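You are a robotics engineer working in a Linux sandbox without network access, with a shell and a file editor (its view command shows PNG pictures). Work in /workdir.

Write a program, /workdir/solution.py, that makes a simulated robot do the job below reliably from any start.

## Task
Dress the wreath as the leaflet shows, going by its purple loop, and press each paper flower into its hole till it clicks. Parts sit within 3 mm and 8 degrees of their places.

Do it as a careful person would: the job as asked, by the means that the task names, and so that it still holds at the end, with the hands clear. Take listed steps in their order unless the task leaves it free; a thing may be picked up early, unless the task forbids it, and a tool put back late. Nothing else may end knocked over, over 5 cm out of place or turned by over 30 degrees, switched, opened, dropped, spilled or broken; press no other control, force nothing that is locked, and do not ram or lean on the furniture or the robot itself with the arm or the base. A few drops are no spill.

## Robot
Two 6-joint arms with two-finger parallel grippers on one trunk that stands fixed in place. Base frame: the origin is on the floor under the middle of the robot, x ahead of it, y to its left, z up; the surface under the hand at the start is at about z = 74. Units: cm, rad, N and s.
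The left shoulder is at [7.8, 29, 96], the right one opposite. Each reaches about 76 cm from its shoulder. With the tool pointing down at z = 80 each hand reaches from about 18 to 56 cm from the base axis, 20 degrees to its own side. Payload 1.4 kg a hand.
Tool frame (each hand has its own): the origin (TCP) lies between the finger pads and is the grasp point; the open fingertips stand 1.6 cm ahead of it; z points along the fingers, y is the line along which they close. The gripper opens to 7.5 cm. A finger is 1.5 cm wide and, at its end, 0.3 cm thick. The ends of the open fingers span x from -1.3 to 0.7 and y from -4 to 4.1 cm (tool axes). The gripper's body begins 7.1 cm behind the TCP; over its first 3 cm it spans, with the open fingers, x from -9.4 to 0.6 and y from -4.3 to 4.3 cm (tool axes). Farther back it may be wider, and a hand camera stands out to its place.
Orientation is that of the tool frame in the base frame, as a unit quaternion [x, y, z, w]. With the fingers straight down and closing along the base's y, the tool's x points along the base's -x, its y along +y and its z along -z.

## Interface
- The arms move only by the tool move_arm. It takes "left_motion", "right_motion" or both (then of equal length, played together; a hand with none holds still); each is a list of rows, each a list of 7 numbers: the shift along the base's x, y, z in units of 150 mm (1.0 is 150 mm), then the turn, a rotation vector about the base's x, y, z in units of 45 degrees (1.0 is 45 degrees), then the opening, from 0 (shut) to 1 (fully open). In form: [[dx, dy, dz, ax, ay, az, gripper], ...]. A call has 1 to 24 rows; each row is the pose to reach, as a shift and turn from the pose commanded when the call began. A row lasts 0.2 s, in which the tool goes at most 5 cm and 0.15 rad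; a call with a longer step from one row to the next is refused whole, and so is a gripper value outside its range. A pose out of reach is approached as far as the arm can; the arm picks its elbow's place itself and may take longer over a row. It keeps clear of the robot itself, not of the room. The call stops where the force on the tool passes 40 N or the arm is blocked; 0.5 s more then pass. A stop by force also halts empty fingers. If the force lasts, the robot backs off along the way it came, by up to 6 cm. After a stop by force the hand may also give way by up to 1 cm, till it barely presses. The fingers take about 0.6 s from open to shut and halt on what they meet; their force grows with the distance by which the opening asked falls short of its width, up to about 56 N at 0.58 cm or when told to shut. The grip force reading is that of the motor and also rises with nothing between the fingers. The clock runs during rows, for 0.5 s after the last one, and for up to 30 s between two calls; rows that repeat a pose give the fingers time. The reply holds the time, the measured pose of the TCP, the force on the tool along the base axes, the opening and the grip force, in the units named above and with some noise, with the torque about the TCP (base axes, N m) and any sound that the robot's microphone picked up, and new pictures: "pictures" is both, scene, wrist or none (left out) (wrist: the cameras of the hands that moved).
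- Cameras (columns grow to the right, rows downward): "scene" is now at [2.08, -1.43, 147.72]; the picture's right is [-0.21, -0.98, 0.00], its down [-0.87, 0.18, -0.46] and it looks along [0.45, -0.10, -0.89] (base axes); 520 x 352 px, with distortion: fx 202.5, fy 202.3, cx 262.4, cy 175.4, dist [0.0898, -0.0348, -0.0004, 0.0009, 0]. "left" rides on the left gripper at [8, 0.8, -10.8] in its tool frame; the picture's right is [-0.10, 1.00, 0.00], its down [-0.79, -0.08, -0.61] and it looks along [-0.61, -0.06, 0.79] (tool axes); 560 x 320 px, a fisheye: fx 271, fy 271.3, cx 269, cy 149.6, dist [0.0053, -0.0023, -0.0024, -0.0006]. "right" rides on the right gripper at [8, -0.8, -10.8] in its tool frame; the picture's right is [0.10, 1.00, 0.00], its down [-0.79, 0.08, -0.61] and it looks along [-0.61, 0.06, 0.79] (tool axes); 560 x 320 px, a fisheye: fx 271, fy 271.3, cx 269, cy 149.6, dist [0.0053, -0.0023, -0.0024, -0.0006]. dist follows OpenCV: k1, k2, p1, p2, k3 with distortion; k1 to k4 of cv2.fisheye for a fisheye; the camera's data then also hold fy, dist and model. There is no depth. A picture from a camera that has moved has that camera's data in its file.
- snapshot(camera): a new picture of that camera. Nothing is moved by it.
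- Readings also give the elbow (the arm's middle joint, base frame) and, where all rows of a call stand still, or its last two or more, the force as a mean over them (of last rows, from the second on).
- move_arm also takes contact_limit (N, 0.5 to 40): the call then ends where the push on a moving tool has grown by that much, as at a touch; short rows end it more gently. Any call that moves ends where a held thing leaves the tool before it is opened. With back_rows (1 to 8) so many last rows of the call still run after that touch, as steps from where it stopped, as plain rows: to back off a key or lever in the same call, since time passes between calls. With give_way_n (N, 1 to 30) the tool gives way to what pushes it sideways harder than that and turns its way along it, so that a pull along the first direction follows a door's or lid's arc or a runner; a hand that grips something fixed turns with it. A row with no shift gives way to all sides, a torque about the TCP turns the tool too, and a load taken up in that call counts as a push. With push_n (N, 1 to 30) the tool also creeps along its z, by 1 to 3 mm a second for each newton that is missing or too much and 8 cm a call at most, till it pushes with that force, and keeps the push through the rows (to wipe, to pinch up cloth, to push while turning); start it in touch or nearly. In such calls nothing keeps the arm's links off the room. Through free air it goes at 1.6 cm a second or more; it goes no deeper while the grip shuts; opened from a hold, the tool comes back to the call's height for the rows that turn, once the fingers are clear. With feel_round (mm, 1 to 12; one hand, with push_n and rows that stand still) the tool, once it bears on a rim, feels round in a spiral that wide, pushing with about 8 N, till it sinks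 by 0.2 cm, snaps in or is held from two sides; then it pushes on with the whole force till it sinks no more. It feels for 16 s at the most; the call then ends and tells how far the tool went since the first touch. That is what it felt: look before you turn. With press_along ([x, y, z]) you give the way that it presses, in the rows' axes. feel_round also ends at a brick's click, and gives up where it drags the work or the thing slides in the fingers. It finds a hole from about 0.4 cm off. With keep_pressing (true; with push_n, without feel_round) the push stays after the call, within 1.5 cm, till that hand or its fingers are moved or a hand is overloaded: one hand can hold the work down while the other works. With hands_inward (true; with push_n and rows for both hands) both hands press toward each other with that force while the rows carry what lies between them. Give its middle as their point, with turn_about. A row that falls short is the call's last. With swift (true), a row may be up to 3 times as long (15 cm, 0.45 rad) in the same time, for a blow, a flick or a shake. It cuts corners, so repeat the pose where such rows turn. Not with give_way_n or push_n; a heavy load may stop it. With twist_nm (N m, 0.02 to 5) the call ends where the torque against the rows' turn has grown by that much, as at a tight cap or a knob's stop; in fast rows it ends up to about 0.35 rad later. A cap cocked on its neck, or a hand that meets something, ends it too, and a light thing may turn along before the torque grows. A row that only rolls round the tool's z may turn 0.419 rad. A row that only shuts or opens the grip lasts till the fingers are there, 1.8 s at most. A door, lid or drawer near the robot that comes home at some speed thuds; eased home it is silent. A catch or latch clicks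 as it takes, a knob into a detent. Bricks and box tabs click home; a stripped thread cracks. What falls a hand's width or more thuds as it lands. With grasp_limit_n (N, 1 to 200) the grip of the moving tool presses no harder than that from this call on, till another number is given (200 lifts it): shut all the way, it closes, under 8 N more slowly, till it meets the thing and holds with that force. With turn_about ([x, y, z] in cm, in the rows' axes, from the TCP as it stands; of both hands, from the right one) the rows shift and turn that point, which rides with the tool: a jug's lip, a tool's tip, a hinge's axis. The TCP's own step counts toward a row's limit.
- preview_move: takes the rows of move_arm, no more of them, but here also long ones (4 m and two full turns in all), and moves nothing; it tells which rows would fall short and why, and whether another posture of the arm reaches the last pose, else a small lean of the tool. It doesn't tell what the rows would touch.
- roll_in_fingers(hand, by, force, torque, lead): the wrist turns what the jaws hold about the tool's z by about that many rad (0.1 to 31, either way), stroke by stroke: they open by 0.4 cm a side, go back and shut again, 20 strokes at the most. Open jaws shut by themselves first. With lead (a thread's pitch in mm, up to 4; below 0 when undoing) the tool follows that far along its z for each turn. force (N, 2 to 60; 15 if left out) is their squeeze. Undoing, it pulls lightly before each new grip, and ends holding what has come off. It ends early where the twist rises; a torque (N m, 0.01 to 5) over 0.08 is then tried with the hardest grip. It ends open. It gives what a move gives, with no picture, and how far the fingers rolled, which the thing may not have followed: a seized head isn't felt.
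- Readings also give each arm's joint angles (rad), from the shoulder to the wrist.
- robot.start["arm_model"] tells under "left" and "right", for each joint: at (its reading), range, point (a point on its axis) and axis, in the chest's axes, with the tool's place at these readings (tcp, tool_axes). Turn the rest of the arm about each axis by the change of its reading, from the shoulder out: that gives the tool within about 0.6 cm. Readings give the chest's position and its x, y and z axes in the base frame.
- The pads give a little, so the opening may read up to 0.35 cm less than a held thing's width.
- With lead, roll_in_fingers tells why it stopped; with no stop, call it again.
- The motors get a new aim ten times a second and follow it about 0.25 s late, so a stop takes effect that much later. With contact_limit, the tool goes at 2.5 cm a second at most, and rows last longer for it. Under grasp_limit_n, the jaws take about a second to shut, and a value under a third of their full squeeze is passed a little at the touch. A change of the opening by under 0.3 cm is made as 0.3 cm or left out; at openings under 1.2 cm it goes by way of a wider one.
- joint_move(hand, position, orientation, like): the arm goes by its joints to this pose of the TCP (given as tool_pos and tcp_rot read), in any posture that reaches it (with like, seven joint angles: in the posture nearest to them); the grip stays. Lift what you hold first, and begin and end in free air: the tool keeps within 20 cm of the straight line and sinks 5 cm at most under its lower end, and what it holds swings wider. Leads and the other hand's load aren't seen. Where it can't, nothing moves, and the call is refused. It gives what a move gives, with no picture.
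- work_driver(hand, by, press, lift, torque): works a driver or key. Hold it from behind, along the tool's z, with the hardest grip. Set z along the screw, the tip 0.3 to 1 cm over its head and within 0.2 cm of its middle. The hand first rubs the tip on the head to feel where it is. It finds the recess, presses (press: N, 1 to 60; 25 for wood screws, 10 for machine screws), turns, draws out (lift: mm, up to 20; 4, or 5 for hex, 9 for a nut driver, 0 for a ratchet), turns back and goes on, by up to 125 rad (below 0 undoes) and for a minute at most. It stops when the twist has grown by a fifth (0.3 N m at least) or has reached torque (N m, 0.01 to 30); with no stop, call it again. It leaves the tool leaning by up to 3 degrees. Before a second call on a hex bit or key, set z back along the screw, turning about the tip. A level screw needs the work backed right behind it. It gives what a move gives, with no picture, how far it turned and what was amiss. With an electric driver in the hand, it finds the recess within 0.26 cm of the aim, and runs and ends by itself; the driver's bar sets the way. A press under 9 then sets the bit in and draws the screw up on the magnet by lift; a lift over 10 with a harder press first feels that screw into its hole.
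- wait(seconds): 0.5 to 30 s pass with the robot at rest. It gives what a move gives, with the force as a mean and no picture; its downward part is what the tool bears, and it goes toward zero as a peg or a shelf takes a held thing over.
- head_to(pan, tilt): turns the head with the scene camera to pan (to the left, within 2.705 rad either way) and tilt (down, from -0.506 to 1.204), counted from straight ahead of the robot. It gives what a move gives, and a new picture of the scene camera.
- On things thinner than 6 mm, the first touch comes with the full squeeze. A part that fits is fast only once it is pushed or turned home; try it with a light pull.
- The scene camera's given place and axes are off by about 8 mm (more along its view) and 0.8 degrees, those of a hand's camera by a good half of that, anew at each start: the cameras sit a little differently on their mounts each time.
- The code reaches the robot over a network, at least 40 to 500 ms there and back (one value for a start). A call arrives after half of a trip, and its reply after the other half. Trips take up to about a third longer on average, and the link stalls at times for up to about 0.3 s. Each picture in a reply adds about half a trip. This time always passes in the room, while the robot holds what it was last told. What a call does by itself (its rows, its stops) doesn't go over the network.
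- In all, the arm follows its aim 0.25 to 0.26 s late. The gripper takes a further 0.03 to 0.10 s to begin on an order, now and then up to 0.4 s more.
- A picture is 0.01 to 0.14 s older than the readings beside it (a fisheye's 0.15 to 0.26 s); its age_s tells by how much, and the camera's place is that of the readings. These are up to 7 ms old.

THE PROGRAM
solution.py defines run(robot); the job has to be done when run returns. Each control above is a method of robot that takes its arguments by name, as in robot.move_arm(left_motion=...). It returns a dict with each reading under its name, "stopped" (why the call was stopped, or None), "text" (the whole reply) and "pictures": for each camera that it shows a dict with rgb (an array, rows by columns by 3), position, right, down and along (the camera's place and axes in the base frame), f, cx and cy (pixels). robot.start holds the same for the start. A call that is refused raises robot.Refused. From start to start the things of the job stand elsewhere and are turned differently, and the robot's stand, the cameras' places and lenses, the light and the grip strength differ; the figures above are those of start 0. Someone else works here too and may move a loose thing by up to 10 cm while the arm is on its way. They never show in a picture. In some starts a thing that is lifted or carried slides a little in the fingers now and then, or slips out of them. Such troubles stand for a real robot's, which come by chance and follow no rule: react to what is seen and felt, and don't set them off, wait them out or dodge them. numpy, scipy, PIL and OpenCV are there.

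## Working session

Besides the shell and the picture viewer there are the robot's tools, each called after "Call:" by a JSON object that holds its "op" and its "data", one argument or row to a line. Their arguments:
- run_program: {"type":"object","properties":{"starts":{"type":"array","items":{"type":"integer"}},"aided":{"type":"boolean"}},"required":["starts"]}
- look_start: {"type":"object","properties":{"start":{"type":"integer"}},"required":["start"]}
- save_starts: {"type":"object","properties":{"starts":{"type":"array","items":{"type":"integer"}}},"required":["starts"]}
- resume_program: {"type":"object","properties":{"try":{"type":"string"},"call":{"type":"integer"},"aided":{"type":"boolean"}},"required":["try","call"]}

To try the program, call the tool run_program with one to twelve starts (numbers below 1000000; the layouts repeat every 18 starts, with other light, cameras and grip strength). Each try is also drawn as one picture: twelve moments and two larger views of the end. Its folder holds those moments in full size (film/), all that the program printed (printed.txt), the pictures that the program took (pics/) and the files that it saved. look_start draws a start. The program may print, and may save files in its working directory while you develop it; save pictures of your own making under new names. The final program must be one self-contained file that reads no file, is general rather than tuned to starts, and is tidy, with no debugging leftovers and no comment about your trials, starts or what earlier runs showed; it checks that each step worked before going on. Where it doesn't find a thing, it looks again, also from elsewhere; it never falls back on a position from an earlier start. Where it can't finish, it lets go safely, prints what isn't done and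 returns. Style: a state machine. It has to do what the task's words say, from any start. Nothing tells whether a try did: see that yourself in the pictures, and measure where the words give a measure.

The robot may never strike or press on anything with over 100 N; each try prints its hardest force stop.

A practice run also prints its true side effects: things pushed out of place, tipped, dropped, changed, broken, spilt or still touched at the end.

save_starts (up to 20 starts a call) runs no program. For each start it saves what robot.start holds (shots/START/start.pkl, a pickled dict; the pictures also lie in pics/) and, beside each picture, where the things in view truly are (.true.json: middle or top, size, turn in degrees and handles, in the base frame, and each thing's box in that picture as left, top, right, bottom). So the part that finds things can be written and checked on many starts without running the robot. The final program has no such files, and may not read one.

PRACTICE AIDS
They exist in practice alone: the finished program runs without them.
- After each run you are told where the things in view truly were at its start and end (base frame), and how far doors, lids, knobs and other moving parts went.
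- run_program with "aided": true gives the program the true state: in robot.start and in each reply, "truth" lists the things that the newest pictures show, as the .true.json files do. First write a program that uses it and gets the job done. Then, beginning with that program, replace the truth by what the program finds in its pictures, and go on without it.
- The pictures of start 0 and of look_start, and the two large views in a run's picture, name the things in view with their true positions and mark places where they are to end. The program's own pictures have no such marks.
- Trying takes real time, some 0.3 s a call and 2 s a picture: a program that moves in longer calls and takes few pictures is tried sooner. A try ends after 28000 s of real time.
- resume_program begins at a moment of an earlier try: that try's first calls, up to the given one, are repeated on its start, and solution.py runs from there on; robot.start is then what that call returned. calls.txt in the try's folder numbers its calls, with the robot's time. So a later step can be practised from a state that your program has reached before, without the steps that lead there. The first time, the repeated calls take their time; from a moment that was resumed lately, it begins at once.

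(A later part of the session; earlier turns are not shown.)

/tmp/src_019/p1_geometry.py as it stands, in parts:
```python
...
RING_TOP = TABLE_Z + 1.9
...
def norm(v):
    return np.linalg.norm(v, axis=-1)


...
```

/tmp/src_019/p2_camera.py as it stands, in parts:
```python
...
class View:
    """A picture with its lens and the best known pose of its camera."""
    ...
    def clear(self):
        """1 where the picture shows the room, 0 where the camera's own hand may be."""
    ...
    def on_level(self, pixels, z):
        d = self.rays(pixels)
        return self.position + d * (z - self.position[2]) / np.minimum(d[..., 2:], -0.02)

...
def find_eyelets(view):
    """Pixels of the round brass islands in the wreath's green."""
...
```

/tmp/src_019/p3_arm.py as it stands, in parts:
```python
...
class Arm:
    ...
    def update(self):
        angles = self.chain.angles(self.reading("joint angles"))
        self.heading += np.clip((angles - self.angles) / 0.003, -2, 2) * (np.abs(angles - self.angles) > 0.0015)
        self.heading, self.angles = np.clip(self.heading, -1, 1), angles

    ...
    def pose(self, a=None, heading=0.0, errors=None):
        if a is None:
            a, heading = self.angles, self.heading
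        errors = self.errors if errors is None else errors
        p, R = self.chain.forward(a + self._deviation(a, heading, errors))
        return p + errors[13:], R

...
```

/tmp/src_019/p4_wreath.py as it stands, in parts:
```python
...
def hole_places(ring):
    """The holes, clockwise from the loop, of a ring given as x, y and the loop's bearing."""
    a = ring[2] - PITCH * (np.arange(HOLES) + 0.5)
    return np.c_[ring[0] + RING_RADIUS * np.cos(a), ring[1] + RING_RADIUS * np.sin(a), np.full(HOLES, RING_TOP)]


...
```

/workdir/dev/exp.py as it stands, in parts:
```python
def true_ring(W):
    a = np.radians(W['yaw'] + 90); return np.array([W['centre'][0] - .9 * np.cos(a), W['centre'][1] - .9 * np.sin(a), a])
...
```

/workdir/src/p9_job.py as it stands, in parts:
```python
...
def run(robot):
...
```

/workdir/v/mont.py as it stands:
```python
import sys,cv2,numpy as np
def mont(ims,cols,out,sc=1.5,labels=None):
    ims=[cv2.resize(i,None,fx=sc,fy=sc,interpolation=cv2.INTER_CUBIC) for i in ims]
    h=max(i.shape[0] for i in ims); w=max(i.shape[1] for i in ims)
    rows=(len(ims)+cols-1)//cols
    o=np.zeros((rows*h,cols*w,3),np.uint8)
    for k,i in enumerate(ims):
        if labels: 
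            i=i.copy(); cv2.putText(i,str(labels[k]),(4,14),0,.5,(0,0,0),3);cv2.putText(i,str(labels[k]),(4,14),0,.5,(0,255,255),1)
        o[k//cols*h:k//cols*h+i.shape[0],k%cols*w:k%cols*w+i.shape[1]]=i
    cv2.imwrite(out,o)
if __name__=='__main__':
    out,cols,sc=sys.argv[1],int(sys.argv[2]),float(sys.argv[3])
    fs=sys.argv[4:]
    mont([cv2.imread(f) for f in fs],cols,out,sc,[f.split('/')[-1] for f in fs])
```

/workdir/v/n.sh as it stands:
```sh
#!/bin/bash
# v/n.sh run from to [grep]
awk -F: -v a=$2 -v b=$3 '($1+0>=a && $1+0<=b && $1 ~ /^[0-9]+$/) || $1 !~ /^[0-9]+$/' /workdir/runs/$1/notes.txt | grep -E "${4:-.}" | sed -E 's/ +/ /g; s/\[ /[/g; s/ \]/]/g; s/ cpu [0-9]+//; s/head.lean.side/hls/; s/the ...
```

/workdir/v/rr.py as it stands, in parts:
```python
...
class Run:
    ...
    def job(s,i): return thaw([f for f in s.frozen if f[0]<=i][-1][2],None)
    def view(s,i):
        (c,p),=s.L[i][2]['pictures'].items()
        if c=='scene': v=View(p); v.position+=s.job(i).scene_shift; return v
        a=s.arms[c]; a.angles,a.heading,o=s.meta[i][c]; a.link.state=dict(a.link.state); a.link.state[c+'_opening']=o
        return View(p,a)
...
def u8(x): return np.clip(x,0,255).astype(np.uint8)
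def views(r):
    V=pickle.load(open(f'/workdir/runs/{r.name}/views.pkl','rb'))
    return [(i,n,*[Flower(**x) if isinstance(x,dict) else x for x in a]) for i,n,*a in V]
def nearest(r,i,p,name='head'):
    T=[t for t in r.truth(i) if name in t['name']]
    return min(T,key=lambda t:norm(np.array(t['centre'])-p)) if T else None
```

View /workdir/v/a.png

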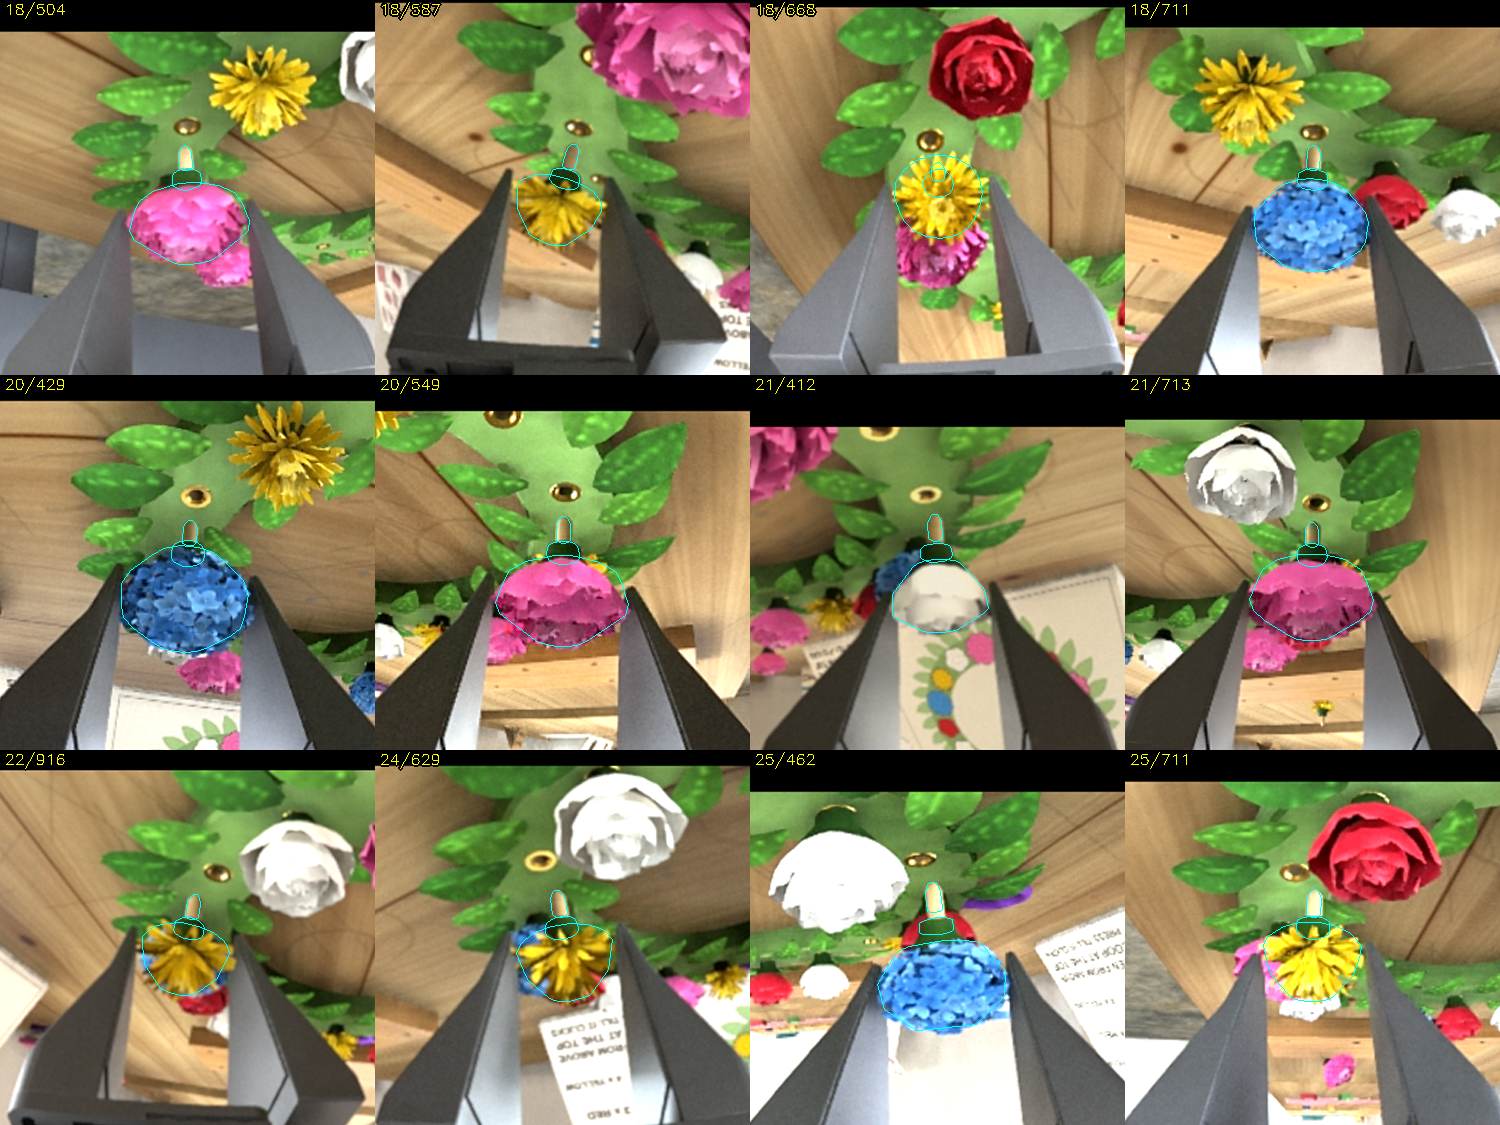

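```bash
cd /workdir; cat v/load.py; cat > v/h1.py <<'EOF'
# dataset of thread views: python3 v/h1.py run...
exec(open('/workdir/v/rr.py').read())
out=[]
for name in sys.argv[1:]:
    r=Run(name)
    for l in open(f'/workdir/runs/{name}/notes.txt'):
        m=re.match(r'(\d+): +eyelets (\S+)',l)
        if not m: continue
        i=int(m[1]); v=r.view(i); j=r.job(i); W=nearest(r,i,np.zeros(3),'leafy')
        V=[x for x in views(r) if x[0]==i and x[1]=='peg']; h=V[-1][3] or V[-1][2]; p,M=v.arm.pose()
        d={k:x for k,x in v.__dict__.items() if k not in('arm','tints')}; d['rgb']=u8(v.rgb*.8); d['clear']=v.clear.astype(np.uint8); d['arm']=None
        out.append(dict(s=name[9:],i=i,ok=m[2]!='None',view=d,ring=j.world.ring,seated=set(j.world.seated),k=j.hole,true=W and true_ring(W),held=(h.colour,p+M@h.waist,M@h.axis)))
pickle.dump(out,open('/workdir/v/thr.pkl','wb')); print(len(out))
EOF
python3 v/h1.py $(for s in 18 20 21 22 24 25 26 27 31 32 35; do echo 019_start$s; done)
cat > v/h2.py <<'EOF'
exec(open('/workdir/v/rr.py').read())
def load():
    C=pickle.load(open('/workdir/v/thr.pkl','rb'))
    for c in C:
        v=View.__new__(View); v.__dict__.update(c['view']); v.rgb=v.rgb.astype(np.float32)/.8; v.clear=v.clear.astype(np.float32); c['view']=v
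    return C
if __name__=='__main__':
  last=None
  for c in load():
    if c['ok'] or (c['s'],c['k'])==last: continue
    last=c['s'],c['k']
    v=c['view']; H=hole_places(c['ring']); seen=v.on_level(find_eyelets(v),RING_TOP); seen=seen[norm(seen-v.position)<32]
    D=norm(seen[:,None]-H)
    print(c['s'],c['i'],'k',c['k'],'free',15-len(c['seated']),[(int(d.argmin()),'S' if d.argmin() in c['seated'] else 'f',round(float(d.min()),1)) for d in D])
EOF
python3 v/h2.py
```

```text
import glob,pickle,sys,warnings
for f in sorted(glob.glob('/workdir/src/p*.py')): exec(compile(open(f).read(),f,'exec'))
np.set_printoptions(suppress=True,linewidth=220,precision=2)
sys.path.insert(0,'/workdir/v')
from mont import mont
class R0: pass
def replay(run):
    "yields (index,name,kwargs,reply,link)"
    L=pickle.load(open(run+'/log.pkl','rb')); r0=R0(); r0.start=L[0][2]; link=Link(r0)
    for i,e in enumerate(L):
        r=e[2]
        if 'clock' in r:
            link.state=r
            for a in link.arms.values(): a.update()
        yield i,e[0],e[1],r,link
438
18 504 k 10 free 5 [(10, 'f', 0.2), (9, 'S', 2.2)]
18 587 k 5 free 5 [(5, 'f', 0.4), (4, 'f', 2.3)]
18 668 k 8 free 4 []
18 711 k 4 free 4 [(4, 'f', 0.1), (4, 'f', 2.3)]
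18 781 k 6 free 3 []
18 828 k 8 free 2 []
20 429 k 4 free 5 [(4, 'f', 0.2), (4, 'f', 2.3)]
20 549 k 7 free 3 [(8, 'S', 1.7), (0, 'f', 0.3)]
21 412 k 12 free 8 [(12, 'f', 0.2), (13, 'S', 1.3), (4, 'f', 0.1), (2, 'S', 2.5)]
21 557 k 9 free 5 [(9, 'f', 0.1), (9, 'f', 2.1)]
21 606 k 11 free 4 [(12, 'S', 1.1), (5, 'f', 0.2)]
21 633 k 5 free 4 [(5, 'f', 0.3), (4, 'S', 2.4)]
21 713 k 7 free 2 [(7, 'f', 2.2)]
22 871 k 1 free 2 [(1, 'f', 0.2), (2, 'S', 1.7)]
22 916 k 5 free 1 [(5, 'f', 0.7), (4, 'S', 2.1)]
24 315 k 1 free 10 [(2, 'S', 1.4), (7, 'f', 2.1), (8, 'f', 2.4), (13, 'f', 5.4)]
24 629 k 5 free 2 [(4, 'S', 1.3)]
24 713 k 7 free 2 [(7, 'f', 0.7), (7, 'f', 2.2)]
25 444 k 13 free 6 []
25 638 k 10 free 4 [(10, 'f', 0.3), (11, 'S', 1.8)]
25 711 k 8 free 4 [(7, 'S', 2.1)]
26 532 k 7 free 3 [(8, 'S', 1.8), (0, 'f', 0.3)]
26 615 k 0 free 3 []
27 629 k 5 free 3 [(5, 'f', 0.2), (5, 'f', 2.0)]
27 713 k 13 free 2 []
27 779 k 7 free 2 [(8, 'S', 2.2), (13, 'f', 0.2)]
31 490 k 9 free 6 [(9, 'f', 0.0), (9, 'f', 2.2)]
31 716 k 7 free 3 []
31 829 k 5 free 3 [(3, 'f', 0.8), (6, 'S', 2.0)]
32 468 k 2 free 7 [(2, 'f', 0.3), (1, 'S', 0.7)]
32 869 k 8 free 1 [(8, 'f', 0.0), (7, 'S', 2.4)]
35 972 k 8 free 5 [(7, 'S', 2.2), (5, 'f', 1.1)]
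```

```bash
cd /workdir; W=200 v/n.sh 019_start19 436 525 | grep -v BAD | head -70; python3 - <<'EOF'
import pickle,numpy as np,glob
for d in sorted(glob.glob('/workdir/runs/019_*')):
    L=pickle.load(open(d+'/log.pkl','rb')); last=None; out=[]
    for i,(n,k,r) in enumerate(L):
        W=[t for t in r.get('truth',[]) if 'leafy' in t['name']]
        if W:
            c=np.r_[W[0]['centre'],W[0]['yaw']]
            if last is not None and (np.linalg.norm(c[:3]-last[:3])>.6 or abs(c[3]-last[3])>2.5): out.append((i,(c-last).round(1).tolist()))
            last=c
    print(d[-8:],out[:8])
EOF
```

```text
 [79.75 49.5 1.57 14.25 7.25 84.]
 [83.3 -42.03 1.11 4.02 7.32 84.]]
436: seated 10 missing 0 ring [40.82 -2.24 3.08] boards [37.29 -26.88 0.01 36.94 31.44 0.02]
436: ghost yellow [20.6 -22.5 77.6] ? tries 1.5
436: INSPECT clock 919.8 right blue [46.2 -42. 76.8] ? tries 0 hole 11
440: fit t 1 [44.8 -41.73 77.52] slip [-0.01 0.02 -0.] like 1.02
440: locate True 2 blue [44.7 -41.7 77.6] t0 az0 tries 0.25 centre [44.7 -41.7 76.6] truth hydra [44.8, -41.3, 76.6] t0
440: PLAN clock 928.9 right blue [44.7 -41.7 77.6] t0 az0 tries 0.25 hole 11
440: grasp left cost 72.1 hls [-51, 60, -11] [7.14 -0.06 0.9] slant 60 skew -11 gap -2.35 44
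440: grasp right cost 0.49 hls [-45, 32, -1] [7.48 -0.08 0.59] slant 32 skew -1 gap 1.44 20
440: TAKE clock 928.9 right blue [44.7 -41.7 77.6] t0 az0 tries 0.25 hole 11
442: fit t 1 [44.78 -41.75 77.49] slip [-0.04 -0.01 -0.03] like 1.01
442: locate True 3 blue [44.7 -41.7 77.5] t0 az0 tries 0.25 centre [44.7 -41.7 76.5] truth hydra [44.8, -41.3, 76.6] t0
442: grasp right cost 0.47 hls [-39, 32, -1] [7.5 0.01 0.6] slant 32 skew -1 gap 1.52 2
444: reach [-0.03 -0.08 0.03]
446: CARRY clock 946.9 right blue [44.7 -41.7 77.5] t0 az0 tries 0.25 hole 11
447: hold waist [-0.03 -0. 0.63] slant 32 skew -1 tip [1.87 0.04 3.69] -> waist [0.15 -0.04 0.77] slant 30 skew -1 tip [1.97 0.01 3.88] o 4.36 tilt 2 [44.9 -41.6 83.6] truth hydra [45.0, -41.2, 83.7] 
447: APPROACH clock 946.9 right blue [44.7 -41.7 77.5] t0 az0 tries 0.25 hole 13
449: hold waist [0.15 -0.04 0.77] slant 30 skew -1 tip [1.97 0.01 3.88] -> waist [0.14 0.09 0.76] slant 34 skew 3 tip [2.14 -0.1 3.75] o 4.36 tilt 5 [31.6 -8.2 83.9] truth hydra [31.7, -8.1, 84.0] t3
449: THREAD clock 953.2 right blue [44.7 -41.7 77.5] t0 az0 tries 0.25 hole 13
451: eyelets [0.02 -0.02 0.] ring [41. -2.57 3.11] moved [0.19 -0.34 0.02] true [40.7 -2.42 3.12]
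451: peg [-0.5 1.5 -0.5 -0.5] 0.69 waist [0.18 0.08 0.78] slant 30 skew 3 tip [1.98 -0.11 3.89] tilt 3] t2
455: contact IN spot [-0.77 -0.02] believed [-0.04 0.07 -0.65] level -0.1 true z -0.6] t2
456: PRESS clock 963.0 right blue [44.7 -41.7 77.5] t0 az0 tries 0.25 hole 13
457: threaded True [-0.1 0.01 -1.27] tilt 1 waist [0.15 -0. 0.73] slant 31 skew 2 tip [1.98 -0.12 3.83] true z -1.2] t2
458: !! move_arm ['heard: snap']
459: pressed 21.0 lever [-6.8 -3.1 0.2] o 4.46 true z -1.4] t1
462: SURVEY clock 970.3 right blue [44.7 -41.7 77.5] t0 az0 tries 0.25 hole 13
464: seated 11 missing 0 ring [40.92 -2.25 3.11] boards [36.95 31.45 0.01 37.29 -26.88 0.01]
464: ghost yellow [20.6 -22.5 77.6] ? tries 1.5
464: INSPECT clock 974.9 right yellow [20.6 -22.5 77.6] ? tries 1.5 hole 13
466: locate False 1 yellow [20.6 -22.5 77.6] ? tries 1.75 centre [20.6 -22.5 77.6] truth chrys [19.4, -27.5, 76.3] t145
466: SURVEY clock 979.5 right yellow [20.6 -22.5 77.6] ? tries 1.75 hole 13
468: seated 11 missing 1 ring [40.97 -2.24 3.11] boards [36.95 31.45 0.01 37.29 -26.87 0.01]
468: SWEEP clock 983.1 right yellow [20.6 -22.5 77.6] ? tries 1.75 hole 13
471: SURVEY clock 993.4 right yellow [20.6 -22.5 77.6] ? tries 1.75 hole 13
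472: seated 11 missing 0 ring [40.9 -2.25 3.11] boards [36.96 31.45 0.01 37.29 -26.88 0.01]
472: INSPECT clock 993.4 right yellow [39.2 -15.5 76.8] ? tries 0 hole 13
476: fit t 6 [39.58 -13.32 77.1] slip [0. -0. 0.] like 0.97
476: locate True 2 yellow [39.5 -13.3 77.2] t0 az180 tries 0.25 centre [39.5 -13.3 76.7] truth chrys [39.5, -13.1, 76.7] t0
476: PLAN clock 1005.2 right yellow [39.5 -13.3 77.2] t0 az180 tries 0.25 hole 13
476: grasp left cost 10.06 hls [-6, 54, -1] [7.5 -0.23 0.86] slant 54 skew -1 gap 0.3 18
476: grasp right cost 3.72 hls [-11, 31, -2] [7.5 -0.2 0.95] slant 31 skew -2 gap 0.42 18
476: TAKE clock 1005.2 right yellow [39.5 -13.3 77.2] t0 az180 tries 0.25 hole 13
478: fit t 3 [39.59 -13.33 77.13] slip [0.02 0.01 0.03] like 0.96
478: locate True 3 yellow [39.6 -13.3 77.2] t0 az-180 tries 0.25 centre [39.6 -13.3 76.7] truth chrys [39.5, -13.1, 76.7] t0
478: grasp right cost 3.62 hls [-9, 32, -1] [7.5 -0.12 0.89] slant 32 skew -1 gap 0.36 18
480: reach [-0.11 0.06 0.05]
482: CARRY clock 1020.7 right yellow [39.6 -13.3 77.2] t0 az-180 tries 0.25 hole 13
483: peg [-1.9 -1.1 -0.5 0.] 0.06 None None] t5
483: hold waist [-0.11 -0. 0.94] slant 32 skew -1 tip [1.31 0.05 3.23] -> waist [-0.07 -0. 1.02] slant 33 skew -1 tip [1.41 0.05 3.28] o 3.67 tilt 5 [38.1 -14.2 82.4] truth chrys [37.9, -14.1, 82.4] t
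483: APPROACH clock 1020.7 right yellow [39.6 -13.3 77.2] t0 az-180 tries 0.25 hole 8
485: peg [-1. 0.5 -0.5 -1.] 0.1 None None] t9
485: hold waist [-0.07 -0. 1.02] slant 33 skew -1 tip [1.41 0.05 3.28] -> waist [0.08 0. 1.11] slant 34 skew 2 tip [1.59 -0.08 3.35] o 3.67 tilt 5 [50.7 -7.7 82.3] truth chrys [50.6, -7.5, 82.4] t9
485: THREAD clock 1026.3 right yellow [39.6 -13.3 77.2] t0 az-180 tries 0.25 hole 8
487: eyelets None ring [40.9 -2.25 3.11] moved [0. 0. 0.] true [40. -6.4 4.71]
487: peg [-0.1 4.3 -0.5 -0.5] 0.15 None None] t5
487: FIND_WREATH clock 1028.4 right yellow [39.6 -13.3 77.2] t0 az-180 tries 0.25 hole 8
490: CARRY clock 1034.0 right yellow [39.6 -13.3 77.2] t0 az-180 tries 0.25 hole 8
491: peg [1. 1. 0.5 0.5] 0.08 None None t20
491: hold waist [0.09 -0. 1.14] slant 35 skew 4 tip [1.64 -0.18 3.34] -> waist [0.1 0. 1.18] slant 37 skew 6 tip [1.7 -0.27 3.34] o 3.67 tilt 22 [36.3 -36.7 84.8] truth chrys [36.4, -36.4, 84.9] t20
491: APPROACH clock 1034.0 right yellow [39.6 -13.3 77.2] t0 az-180 tries 0.25 hole 8
493: peg [-0.7 1.1 0. 0.5] 0.08 None None] t4
493: hold waist [0.1 0. 1.18] slant 37 skew 6 tip [1.7 -0.27 3.34] -> waist [0.13 0. 1.19] slant 37 skew 7 tip [1.76 -0.32 3.32] o 3.67 tilt 4 [51.3 -31.4 82.8] truth chrys [51.3, -31.3, 82.9] t4
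493: THREAD clock 1039.0 right yellow [39.6 -13.3 77.2] t0 az-180 tries 0.25 hole 8
495: eyelets None ring [40.04 -28.24 -2.96] moved [0. 0. 0.] true [39.59 -30.91 -1.45]
495: peg [1.3 2. 1.5 1.5] 0.07 None None] t8
495: FIND_WREATH clock 1041.0 right yellow [39.6 -13.3 77.2] t0 az-180 tries 0.25 hole 8
498: CARRY clock 1049.0 right yellow [39.6 -13.3 77.2] t0 az-180 tries 0.25 hole 8
499: peg [-0.3 4. -0.5 1.5] 0.08 None None t19
_start18 []
_start19 [(482, [-1.8, -1.1, 5.2, 0.0]), (484, [2.2, -4.0, -0.9, 91.0]), (486, [-0.3, 0.2, -3.2, 0.0]), (488, [0.1, -0.1, 4.5, -1.0]), (489, [-4.2, -18.5, 1.8, -89.0]), (492, [4.7, -6.6, -1.7, -261.0]), (494, [-1.1, 0.7, -2.4, -1.0]), (496, [1.4, -0.2, 1.9, 0.0])]
_start20 []
_start21 []
_start22 []
_start24 []
_start25 []
_start26 []
_start27 []
_start31 [(183, [-0.5, 0.4, 0.0, 1.0])]
_start32 [(379, [-0.6, 0.2, 0.0, 1.0])]
_start35 []
```

```bash
cd /workdir; F='TAKE|grasp|reach|locate|!!|CARRY|hold|SURVEY'; W=170 v/n.sh 019_start22 228 257 "$F"; echo; W=170 v/n.sh 019_start25 589 604 "$F"; echo;  W=170 v/n.sh 019_start27 448 464 "$F"; echo; W=170 v/n.sh 019_start20 672 698 "$F"; echo; W=170 v/n.sh 019_start24 207 220 "$F"; echo; W=170 v/n.sh 019_start25 152 166 "$F"
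```

```text
233: locate True 2 pink [71.5 23.2 77.4] t0 az-180 tries 0.25 centre [71.5 23.2 76.4] truth peony [71.8, 22.8, 76.5] t0
233: grasp left cost 2.43 hls [-35, 38, 15] [7.48 0.15 0.8] slant 38 skew 15 gap 1.21 2
233: grasp right cost 74.48 hls [30, 60, 10] [7.5 0.04 0.85] slant 60 skew 10 gap -2.16 44
233: TAKE clock 505.1 left pink [71.5 23.2 77.4] t0 az-180 tries 0.25 hole 0
235: locate True 3 pink [71.1 23. 77.3] t0 az-180 tries 0.25 centre [71.1 23. 76.3] truth peony [71.8, 22.8, 76.5] t0
235: grasp left cost 2.09 hls [-23, 39, 9] [7.45 0.08 0.71] slant 39 skew 9 gap 1.23 44
238: reach [-0.16 -0.17 0.01] [0.72 -0.35 0.19]
240: SURVEY clock 524.5 left pink [71.1 23. 77.3] ? tries 1.25 hole 0
247: locate True 2 pink [71.3 22.7 77.3] t0 az180 tries 1.5 centre [71.3 22.7 76.3] truth peony [71.8, 22.8, 76.5] t0
247: grasp left cost 2.34 hls [16, 40, -10] [7.5 0.03 0.5] slant 40 skew -10 gap 1.29 44
247: grasp right cost 73.58 hls [44, 60, -6] [7.47 -0.06 0.92] slant 60 skew -6 gap -0.17 44
247: TAKE clock 545.5 left pink [71.3 22.7 77.3] t0 az180 tries 1.5 hole 0
249: locate True 3 pink [70.9 22.7 77.2] t0 az-180 tries 1.5 centre [70.9 22.7 76.2] truth peony [71.8, 22.8, 76.5] t0
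249: grasp left cost 2.03 hls [16, 39, -10] [7.5 0.02 0.69] slant 39 skew -10 gap 1.42 21
252: reach [0. 0.25 0.02] [-0.13 -0.01 0.13]
255: SURVEY clock 570.8 left pink [70.9 22.7 77.2] ? tries 2.5 hole 0

594: locate True 2 pink [68.8 -55.2 77.3] t0 az180 tries 0.25 centre [68.8 -55.2 76.3] truth peony [68.8, -55.4, 76.5] t0
594: grasp left cost 119.12 hls [-63, 60, 10] [7.5 0.13 0.91] slant 60 skew 10 gap -0.13 44
594: grasp right cost 4.85 hls [-54, 38, 23] [7.27 0.21 0.94] slant 38 skew 23 gap 0.93 18
594: TAKE clock 1314.1 right pink [68.8 -55.2 77.3] t0 az180 tries 0.25 hole 11
596: locate True 3 pink [68.6 -55.1 77.3] t0 az180 tries 0.25 centre [68.6 -55.1 76.3] truth peony [68.8, -55.4, 76.5] t0
596: grasp right cost 4.33 hls [-58, 38, 23] [7.39 0.08 0.77] slant 38 skew 23 gap 0.84 18
599: reach [-0.06 -0.17 -0.01] [-0.02 0.03 0.1]
602: SURVEY clock 1339.2 right pink [68.6 -55.1 77.3] ? tries 1.25 hole 11

453: locate True 2 blue [71.4 18.8 77.3] t0 az180 tries 0.25 centre [71.4 18.8 76.3] truth hydra [71.9, 18.0, 76.6] t0
453: grasp left cost 5.73 hls [14, 44, -15] [7.01 -0.15 0.63] slant 44 skew -15 gap 1.08 21
453: grasp right cost 71.3 hls [31, 60, 5] [7.5 0.03 0.92] slant 60 skew 5 gap -1.94 33
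453: TAKE clock 1034.4 left blue [71.4 18.8 77.3] t0 az180 tries 0.25 hole 1
455: locate True 3 blue [72.1 18.6 76.6] t0 az180 tries 0.25 centre [72.1 18.6 75.6] truth hydra [71.9, 18.0, 76.6] t0
455: grasp left cost 6.69 hls [16, 44, -20] [6.97 0.03 0.82] slant 44 skew -20 gap 0.45 0
460: reach [-0.24 0.31 0.36] [-0.84 -0.13 -0.17] [0.42 0.44 -0.14] [-0.64 -0.3 -0.27]
462: SURVEY clock 1055.6 left blue [72.1 18.6 76.6] ? tries 1.25 hole 1

672: grasp left cost 96.23 hls [-63, 60, 23] [7.24 0.15 1.08] slant 44 skew 7 gap -5.34 15
672: grasp right cost 22.03 hls [60, 60, -23] [4.56 0.39 1.13] slant 56 skew -1 gap -0.16 9
676: locate True 2 yellow [72.4 -38.2 76.7] t0 az-180 tries 2.5 centre [72.4 -38.2 76.2] truth chrys [72.8, -38.3, 76.2] t0
676: grasp left cost 100.28 hls [-62, 60, 18] [7.41 0.12 0.91] slant 60 skew 18 gap -5.95 15
676: grasp right cost 26.56 hls [-128, -43, 23] [4.3 -0.59 0.71] slant -43 skew 23 gap -1.1 44
676: SURVEY clock 1485.0 right hole 6
678: grasp left cost 100.23 hls [-48, 60, 2] [7.5 0.16 0.84] slant 60 skew 2 gap -5.37 15
678: grasp right cost 25.0 hls [-127, -43, 23] [5.18 -0.58 1.15] slant -43 skew 23 gap -0.7 44
683: locate True 2 yellow [72.5 -38.5 76.7] t0 az-180 tries 3.75 centre [72.5 -38.5 76.2] truth chrys [72.8, -38.3, 76.2] t0
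683: grasp left cost 100.87 hls [-38, 60, -7] [7.5 -0.1 0.95] slant 60 skew -7 gap -6.22 41
683: grasp right cost 20.99 hls [59, 59, -23] [4.7 0.25 1.14] slant 59 skew -23 gap -0.04 9
683: TAKE clock 1511.8 right yellow [72.5 -38.5 76.7] t0 az-180 tries 3.75 hole 6
685: locate True 3 yellow [72.4 -38.5 76.7] t0 az180 tries 3.75 centre [72.4 -38.5 76.2] truth chrys [72.8, -38.3, 76.2] t0
685: grasp right cost 20.88 hls [56, 59, -21] [5.62 0.6 1.3] slant 59 skew -21 gap -0.08 9
689: reach [0.15 0.81 0.16] [-0.26 -0.18 0.11] [-0.05 0.23 0.17]
692: SURVEY clock 1537.9 right yellow [72.4 -38.5 76.7] ? tries 4.75 hole 6
696: locate False 1 yellow [72.4 -38.5 76.7] ? tries 5.0 centre [72.4 -38.5 76.7] truth chrys [77.3, -33.7, 76.2] t180
696: SURVEY clock 1549.5 right yellow [72.4 -38.5 76.7] ? tries 5.0 hole 6

211: locate True 2 pink [58.7 -46.1 77.3] t0 az0 tries 0.25 centre [58.7 -46.1 76.3] truth peony [59.3, -46.2, 76.5] t0
211: grasp left cost 90.38 hls [-68, 60, 14] [7.49 0.21 0.83] slant 60 skew 14 gap -2.29 44
211: grasp right cost 1.09 hls [-77, 26, 1] [7.48 0.02 0.6] slant 26 skew 1 gap 1.4 2
211: TAKE clock 456.3 right pink [58.7 -46.1 77.3] t0 az0 tries 0.25 hole 0
213: locate True 3 pink [58.8 -46.2 77.4] t0 az0 tries 0.25 centre [58.8 -46.2 76.4] truth peony [59.3, -46.2, 76.5] t0
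213: grasp right cost 1.09 hls [-75, 26, 1] [7.5 0.04 0.62] slant 26 skew 1 gap 1.39 2
216: reach [0. -0.22 0.17] [0.32 -0.28 0.69]
218: SURVEY clock 476.0 right pink [58.8 -46.2 77.4] ? tries 1.25 hole 0

156: locate True 2 red [31.1 15.9 75.8] t63 az59 tries 0.25 centre [30.5 15. 75.2] truth rose [30.2, 14.7, 75.2] t63
156: grasp left cost 3.72 hls [28, -15, -16] [5.88 0.22 0.93] slant 38 skew 19 gap 0.27 1
156: grasp right cost 8.54 hls [47, 18, -11] [5.48 -0.21 1.] slant 79 skew 6 gap 0.17 19
156: TAKE clock 344.0 left red [31.1 15.9 75.8] t63 az59 tries 0.25 hole 2
158: locate True 3 red [30.9 15.7 75.7] t63 az57 tries 0.25 centre [30.3 14.7 75.2] truth rose [30.2, 14.7, 75.2] t63
158: grasp left cost 3.51 hls [28, -17, -15] [5.93 0.19 0.98] slant 38 skew 17 gap 0.26 1
162: reach [0.14 0.46 0.73] [0.19 0.58 0.71] [1.46 1.32 0.35]
164: SURVEY clock 366.8 left red [30.9 15.7 75.7] ? tries 1.25 hole 2
```

```bash
cd /workdir; cat > v/tk.py <<'EOF'
# python3 v/tk.py run a b : per call tool pose (calibrated) and nearest flower truth in the tool frame
exec(open('/workdir/v/rr.py').read())
args=sys.argv[1:]
while args:
    name,a,b=args[0],int(args[1]),int(args[2]); args=args[3:]; r=Run(name); print(name)
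    for i in range(a,b+1):
        n,k,rep=r.L[i]
        if 'clock' not in rep: continue
        side='left' if 'left_motion' in k or k.get('hand')=='left' or k.get('camera')=='left' else 'right'
        arm=r.arms[side]; an,h,o=r.meta[i][side]; p,M=arm.pose(an,h); t=nearest(r,i,p)
        print(' ',i,n[:5],side[0],len(k.get(side+'_motion',[])),'p',p,'q',(an*1000).round().astype(int),'o',o,'F',np.array(rep[side+'_wrist_force']).round().astype(int),t and (t['name'][:4],t['centre'],t['tilt'],((np.array(t['centre'])-p)@M).round(1)))
EOF
python3 v/tk.py 019_start22 235 239 019_start22 249 254 019_start25 596 601 019_start24 213 217 019_start25 158 163 019_start27 455 461 019_start20 685 691; grep -h "reach \[" runs/019_*/notes.txt | python3 -c "
import sys,re,numpy as np
A=[]
for l in sys.stdin:
    v=[np.array([float(x) for x in m.split()]) for m in re.findall(r'\[([^]]*)\]',l)]
    A.append(v)
import collections
print(collections.Counter(len(v) for v in A))
n=np.linalg.norm
two=[v for v in A if len(v)==2 and n(v[0])<=.4]
print(len(two),'before',np.percentile([n(v[0]) for v in two],[25,50,75,90,100]).round(2),'after',np.percentile([n(v[1]) for v in two],[25,50,75,90,100]).round(2))
print('first',np.percentile([n(v[0]) for v in A],[25,50,75,90,100]).round(2),'last',np.percentile([n(v[-1]) for v in A],[25,50,75,90,100]).round(2))
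for v in A:
    if n(v[0])>.4: print([round(float(n(x)),2) for x in v],end=' ')
"
```

```text
019_start22
  236 move_ l 7 p [68.88 23.69 84.47] q [-106 1061  622  711   63  328] o 7.51 F [ 3  1 -2] ('peon', [71.8, 22.8, 76.5], 0, array([ 2.7, -1.1,  8. ]))
  237 move_ l 13 p [70.53 23.19 77.77] q [-110 1274  465  668   63  311] o 7.51 F [-16   3   2] ('peon', [71.8, 22.8, 76.5], 0, array([-0.2, -0.1,  1.8]))
  238 move_ l 4 p [71.09 23.03 78.49] q [-108 1274  448  661   75  312] o 7.51 F [ 8 -1  0] ('peon', [71.8, 22.8, 76.5], 0, array([ 0.7, -0.3,  2. ]))
  239 move_ l 3 p [71.09 23.03 78.49] q [-108 1274  448  661   75  312] o 7.51 F [ 8 -1  0] ('peon', [71.8, 22.8, 76.5], 0, array([ 0.7, -0.3,  2. ]))
019_start22
  250 move_ l 2 p [68.28 22.28 83.5 ] q [-120 1065  643  711 -108 -428] o 7.51 F [10 -3 -3] ('peon', [71.8, 22.8, 76.5], 0, array([1.6, 0.8, 7.7]))
  251 move_ l 12 p [70.56 22.41 77.83] q [-112 1288  432  696  -99 -415] o 7.51 F [-17   2   2] ('peon', [71.8, 22.8, 76.5], 0, array([-0.2,  0.3,  1.8]))
  252 move_ l 4 p [70.32 22.61 77.78] q [-113 1288  428  713 -117 -417] o 7.51 F [-4  0  0] ('peon', [71.8, 22.8, 76.5], 0, array([-0.4, -0. ,  1.9]))
  253 move_ l 7 p [70.35 22.69 77.96] q [-113 1288  421  720 -122 -417] o 0.03 F [ 6 -1  0] ('peon', [73.8, 23.6, 75.5], 56, array([-1.3,  0.3,  4.1]))
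  254 move_ l 3 p [70.3  22.68 77.88] q [-113 1288  423  720 -120 -417] o 1.12 F [0 0 0] ('peon', [73.8, 23.6, 75.5], 56, array([-1.4,  0.3,  4.1]))
019_start25
  597 move_ r 3 p [ 66.02 -53.59  83.43] q [-386 1091  659  629  125  684] o 7.51 F [14 -6 -1] ('peon', [68.8, -55.4, 76.5], 0, array([ 1.9, -1.4,  7.3]))
  598 move_ r 12 p [ 68.24 -54.72  77.87] q [-393 1344  381  652  127  691] o 7.51 F [-16   7   2] ('peon', [68.8, -55.4, 76.5], 0, array([ 0.1, -0.4,  1.6]))
  599 move_ r 4 p [ 68.03 -54.81  77.89] q [-391 1344  374  669  139  689] o 7.51 F [1 1 0] ('peon', [68.8, -55.4, 76.5], 0, array([ 0.1, -0.2,  1.7]))
  600 move_ r 7 p [ 68.25 -55.    78.17] q [-393 1342  374  657  143  693] o 2.52 F [ 8 -4  0] ('peon', [68.5, -55.3, 75.5], 56, array([ 1.2, -1. ,  2.2]))
  601 move_ r 3 p [ 68.22 -54.95  78.09] q [-391 1342  376  657  143  693] o 3.62 F [ 7 -3 -1] ('peon', [68.5, -55.3, 75.5], 56, array([ 1.1, -0.9,  2.2]))
019_start24
  214 move_ r 2 p [ 58.48 -44.28  84.22] q [-230 1040  556 1249  372 1042] o 7.49 F [-13   3  -1] ('peon', [59.3, -46.2, 76.5], 0, array([1.5, 0.2, 7.8]))
  215 move_ r 13 p [ 58.86 -45.78  78.12] q [-257 1124  638 1069  363 1016] o 7.49 F [1 0 2] ('peon', [59.3, -46.2, 76.5], 0, array([0.2, 0.3, 1.7]))
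  216 move_ r 4 p [ 58.92 -45.82  78.73] q [-255 1119  622 1088  370 1018] o 7.49 F [-6  1  1] ('peon', [59.3, -46.2, 76.5], 0, array([0.6, 0.2, 2.2]))
  217 move_ r 3 p [ 58.92 -45.82  78.73] q [-255 1119  622 1088  370 1018] o 7.49 F [-5  1  0] ('peon', [59.3, -46.2, 76.5], 0, array([0.6, 0.2, 2.2]))
019_start25
  159 move_ l 2 p [31.83 17.21 82.81] q [-178  422 1806  997  349 -618] o 5.9 F [-7  1  1] ('rose', [30.2, 14.7, 75.2], 63, array([0.4, 0.6, 8.1]))
  160 move_ l 13 p [31.58 15.81 77.44] q [-223  555 1877  767  356 -665] o 5.87 F [ 0  0 11] ('rose', [30.2, 14.7, 75.2], 63, array([1.1, 0.3, 2.6]))
  161 move_ l 5 p [31.68 15.71 77.43] q [-220  555 1879  758  363 -663] o 5.87 F [-1 -1 11] ('rose', [30.2, 14.7, 75.2], 63, array([1.1, 0.4, 2.6]))
  162 move_ l 5 p [33.08 15.45 76.94] q [-218  560 1884  675  365 -642] o 5.85 F [ 2 -4  9] ('rose', [30.2, 14.6, 75.2], 64, array([2.6, 1.1, 2.1]))
  163 move_ l 3 p [33.47 15.13 77.12] q [-223  559 1879  662  379 -635] o 6.88 F [ 3 -4 11] ('rose', [30.2, 14.6, 75.2], 64, array([2.8, 1.6, 2.1]))
019_start27
  456 move_ l 3 p [68.73 18.59 82.95] q [-166 1098  699  568  -64 -496] o 6.91 F [ 1 -1  2] ('hydr', [71.9, 18.0, 76.6], 0, array([2.4, 0.8, 6.7]))
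  457 move_ l 13 p [71.15 18.26 77.38] q [-162 1374  362  641  -54 -501] o 6.91 F [-9  1  4] ('hydr', [71.9, 18.0, 76.6], 0, array([ 0.1, -0.2,  1.1]))
  458 move_ l 4 p [71.05 18.37 76.48] q [-162 1384  376  620  -63 -499] o 6.91 F [-6  1  3] ('hydr', [71.9, 18.0, 76.6], 0, array([-0.5, -0.6,  0.6]))
  459 move_ l 5 p [71.97 18.4  77.52] q [-157 1424  266  666  -49 -497] o 6.91 F [ 6 -2  0] ('hydr', [71.9, 18.0, 76.6], 0, array([ 0.8, -0. ,  0.6]))
  460 move_ l 4 p [71.21 18.62 76.49] q [-159 1422  289  682  -61 -499] o 6.91 F [-1  0 -2] ('hydr', [71.9, 18.0, 76.6], 0, array([-0.3, -0.8,  0.4]))
  461 move_ l 3 p [71.21 18.65 76.46] q [-159 1421  292  680  -63 -499] o 7.5 F [-1  0 -2] ('hydr', [71.9, 18.0, 76.6], 0, array([-0.3, -0.8,  0.4]))
019_start20
  686 move_ r 3 p [ 69.75 -41.74  82.59] q [ -353  1258   467   729  -925 -1274] o 5.62 F [16 -8 -3] ('chry', [72.8, -38.3, 76.2], 0, array([3. , 1.6, 7.1]))
  687 move_ r 12 p [ 72.59 -40.08  78.  ] q [ -305  1473   243   652  -894 -1210] o 5.62 F [-14   4   3] ('chry', [77.3, -33.7, 76.2], 180, array([-2.4,  0.4,  7.8]))
  688 move_ r 4 p [ 71.84 -39.77  77.3 ] q [ -304  1436   332   626  -894 -1210] o 5.62 F [ 2 -2 -2] ('chry', [77.3, -33.7, 76.2], 180, array([-2.9, -0.7,  7.7]))
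  689 move_ r 4 p [ 72.13 -39.9   77.63] q [ -305  1440   320   619  -899 -1211] o 5.62 F [ 0  0 -1] ('chry', [77.3, -33.7, 76.2], 180, array([-2.6, -0.3,  7.8]))
  690 move_ r 7 p [ 72.42 -39.95  78.24] q [ -305  1438   308   617  -903 -1211] o 0.0 F [ 1 -1  0] ('chry', [77.3, -33.7, 76.2], 180, array([-2.1,  0.3,  7.9]))
  691 move_ r 3 p [ 72.42 -39.95  78.24] q [ -305  1438   308   617  -903 -1210] o 1.12 F [ 1 -1  0] ('chry', [77.3, -33.7, 76.2], 180, array([-2.1,  0.3,  7.9]))
Counter({2: 174, 1: 83, 4: 13, 3: 11})
170 before [0.21 0.25 0.31 0.36 0.4 ] after [0.14 0.19 0.26 0.34 0.82]
first [0.17 0.23 0.33 0.43 4.43] last [0.12 0.17 0.25 0.37 4.43]
[4.43] [0.86] [0.59] [0.4, 0.38, 0.5] [0.5, 0.44, 0.41, 0.19] [0.47, 0.25, 0.21] [0.63, 0.66, 0.48, 0.59] [0.42, 0.26, 0.29] [0.9, 0.86, 0.8, 0.86] [0.84, 0.33, 0.29] [0.64, 0.49, 0.66, 0.11] [0.43, 0.38] [0.41, 0.23, 0.16] [0.45, 0.13] [0.49, 0.32, 0.24] [0.48, 0.27, 0.33] [0.53, 0.52, 0.38, 0.54] [0.87, 0.94, 2.0] [0.49, 0.27, 0.23] [0.4, 0.14] [0.53, 0.87, 0.62, 0.76] [1.01, 0.41, 0.18, 0.14] [0.43, 0.49, 0.14] [1.42] [0.68, 0.68, 0.68, 0.73] [1.32, 1.31, 1.23, 1.4] [1.91, 1.84, 1.69, 1.69] [0.6, 0.47, 0.39, 0.27] [0.61, 0.12] [0.45] [0.53, 0.46, 0.24] [0.48, 0.47, 0.42, 0.46] [0.64, 0.56, 0.18, 1.26] 
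```

```bash
cd /workdir; cat v/lag.py v/g1.py | head -60; python3 v/lag.py 019_start22 235 239 019_start22 249 254 2>&1 | cut -c1-200; python3 v/lag.py 019_start24 213 217 | cut -c1-200;  python3 v/lag.py 019_start27 455 461 | cut -c1-200
```

```text
exec(open('/workdir/v/g1.py').read().split("def plot")[0])
A=sys.argv[1:]
for name,a0,b0 in zip(A[::3],map(int,A[1::3]),map(int,A[2::3])):
    print('==',name); last=None
    for i,s,a,b,e,rows,r in commands(name):
        m=lambda x:(x*1000).round().astype(int)
        if a0<=i<=b0: print(i,len(rows),'moved',m(e-b),'cmd moved',m(rows[-1]-last),'lag',m(rows[-1]-e),'load',a.chain.load(e)[1:4].round(1),'t',r['clock'])
        last=rows[-1]
        if i>b0: break
exec(open('/workdir/v/load.py').read())
def commands(run):
    "yield i,side,arm,angles before,angles after,rows(joint),reply"
    cmd=None
    for i,n,k,r,link in replay('/workdir/runs/'+run):
        if cmd is None: cmd={s:link.arms[s].chain.forward(link.arms[s].angles) for s in SIDES}; prev={s:link.arms[s].angles for s in SIDES}
        if n=='joint_move': cmd[k['hand']]=np.array(k['position']),Rotation.from_quat(k['orientation']).as_matrix()
        for s in SIDES:
            a=link.arms[s]
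            if s+'_motion' in k:
                m=np.array(k[s+'_motion']); P=cmd[s][0]+15*m[:,:3]; Q=turn(m[:,3:6]*np.pi/4)@cmd[s][1]
                rows=a.chain.inverse(P,Q); cmd[s]=P[-1],Q[-1]
                yield i,s,a,prev[s],a.angles,rows,r
            prev[s]=a.angles
def plot(pts,xr,yr,lines=(),size=(380,260),title=''):
    im=np.full((size[1],size[0],3),255,np.uint8); P=lambda x,y:(int((x-xr[0])/(xr[1]-xr[0])*size[0]),int((yr[1]-y)/(yr[1]-yr[0])*size[1]))
    for x in np.linspace(*xr,9): cv2.line(im,P(x,yr[0]),P(x,yr[1]),(225,)*3)
    for y in np.linspace(*yr,13): cv2.line(im,P(xr[0],y),P(xr[1],y),(225,)*3)
    for l in lines: cv2.polylines(im,[np.array([P(*q) for q in l])],False,(0,0,0))
    for x,y,c in pts: cv2.circle(im,P(x,y),2,c,-1)
    cv2.putText(im,title,(4,12),0,.4,(0,0,0)); return im
if __name__=='__main__':
    runs=[f'014_start{s}' for s in (0,1,2,3,4,6,7,13)]; ims=[]
    for n,run in enumerate(runs):
        D={s:[] for s in SIDES}
        for i,s,a,b,e,rows,r in commands(run):
            if r['stopped'] or len(rows)<4 or np.abs(rows[-1]-rows[-3]).max()>1e-6: continue
            d=np.diff(rows[:,1]); d=d[np.abs(d)>2e-4]
            if not len(d) or abs(e[1]-b[1])<.01 or np.sign(d[-1])!=np.sign(e[1]-b[1]): continue
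            D[s].append((a.chain.load(e)[1],1000*(rows[-1,1]-e[1]),(0,0,255) if d[-1]>0 else (255,0,0)))
        for s in SIDES:
            l=np.linspace(0,16,9); ims.append(plot(D[s],(0,16),(-60,60),[np.c_[l,1000*((0.005+0.0022*l)*w-(0.0007*l-.003))] for w in (1,-1)],title=run+s))
    cv2.imwrite('/workdir/v/a.png',np.vstack([np.hstack(ims[i:i+4]) for i in range(0,16,4)]))
== 019_start22
236 7 moved [  -8   -4  -32   17  -75 -220] cmd moved [ -14  -60  -50   40  -77 -235] lag [ -8 -38  -1   8 -11 -29] load [12.9  5.9  1.1] t 516.3
237 13 moved [  -4  213 -157  -43    0  -17] cmd moved [  -3  287 -196  -24   12   -3] lag [ -7  36 -40  28   0 -14] load [13.5  5.8  1.1] t 519.5
238 4 moved [  2   0 -17  -7  12   1] cmd moved [  7 -42  36 -47  26  14] lag [ -2  -6  13 -12  14  -1] load [13.6  5.8  1.1] t 521.0
239 3 moved [0 0 0 0 0 0] cmd moved [0 0 0 0 0 0] lag [ -2  -6  13 -12  14  -1] load [13.6  5.8  1.1] t 522.3
== 019_start22
250 2 moved [ 2 -7  7 24 19  1] cmd moved [  4 -67  20  35  18  32] lag [  8 -41  11  17  14  16] load [12.9  5.8  1.1] t 555.7
251 12 moved [   8  223 -211  -15    9   13] cmd moved [   7  285 -226  -26    4    5] lag [ 7 21 -4  5  9  8] load [13.6  5.8  1.1] t 558.8
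252 4 moved [ -1   0  -4  17 -18  -2] cmd moved [ -7 -27   0  14 -37  -8] lag [  1  -7   0   2 -10   2] load [13.6  5.8  1. ] t 560.2
253 7 moved [ 0  0 -7  7 -5  0] cmd moved [0 0 0 0 0 0] lag [ 1 -7  7 -5 -5  2] load [13.6  5.8  1. ] t 566.7
254 3 moved [0 0 2 0 2 0] cmd moved [0 0 0 0 0 0] lag [ 1 -7  5 -5 -7  2] load [13.6  5.8  1. ] t 568.5
== 019_start24
214 2 moved [  0  14 -31  11  -5 -44] cmd moved [ -1   8 -20   5  -4 -72] lag [-10  20  -6   8 -13 -17] load [12.2  5.3  0.5] t 467.8
215 13 moved [ -27   84   82 -180   -9  -26] cmd moved [ -23   93  101 -199   -6  -25] lag [ -6  29  13 -11 -10 -15] load [12.5  5.2  0.5] t 471.0
216 4 moved [  2  -5 -16  19   7   2] cmd moved [  6 -35 -17  33  33  15] lag [-2 -1 12  3 16 -2] load [12.5  5.2  0.5] t 472.5
217 3 moved [0 0 0 0 0 0] cmd moved [0 0 0 0 0 0] lag [-2 -1 12  3 16 -2] load [12.5  5.2  0.5] t 473.7
== 019_start27
456 3 moved [ 12   7  23 -44  47 -51] cmd moved [ 25  10  19 -84  71 -88] lag [  9  32   6 -19  15 -19] load [13.   5.8  1.1] t 1043.8
457 13 moved [   4  276 -337   73   10   -5] cmd moved [   4  273 -347   71    3    3] lag [  9  29  -4 -21   8 -12] load [13.8  5.8  1.1] t 1047.1
458 4 moved [  0  10  14 -21  -9   2] cmd moved [  1   6  23 -25 -27  25] lag [ 11  25   5 -25  -9  11] load [13.8  5.8  1.1] t 1048.7
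459 5 moved [   5   40 -110   46   14    2] cmd moved [  2  14 -84  66  30   2] lag [ 8 -1 31 -5  6 11] load [13.9  5.9  1.1] t 1050.3
460 4 moved [ -2  -2  23  16 -12  -2] cmd moved [ -8  -6 -35  46 -29 -11] lag [  2  -5 -27  24 -11   2] load [13.9  5.8  1.1] t 1051.8
461 3 moved [ 0 -1  3 -2 -2  0] cmd moved [0 0 0 0 0 0] lag [  2  -4 -30  26  -9   2] load [13.8  5.8  1.1] t 1053.3
```

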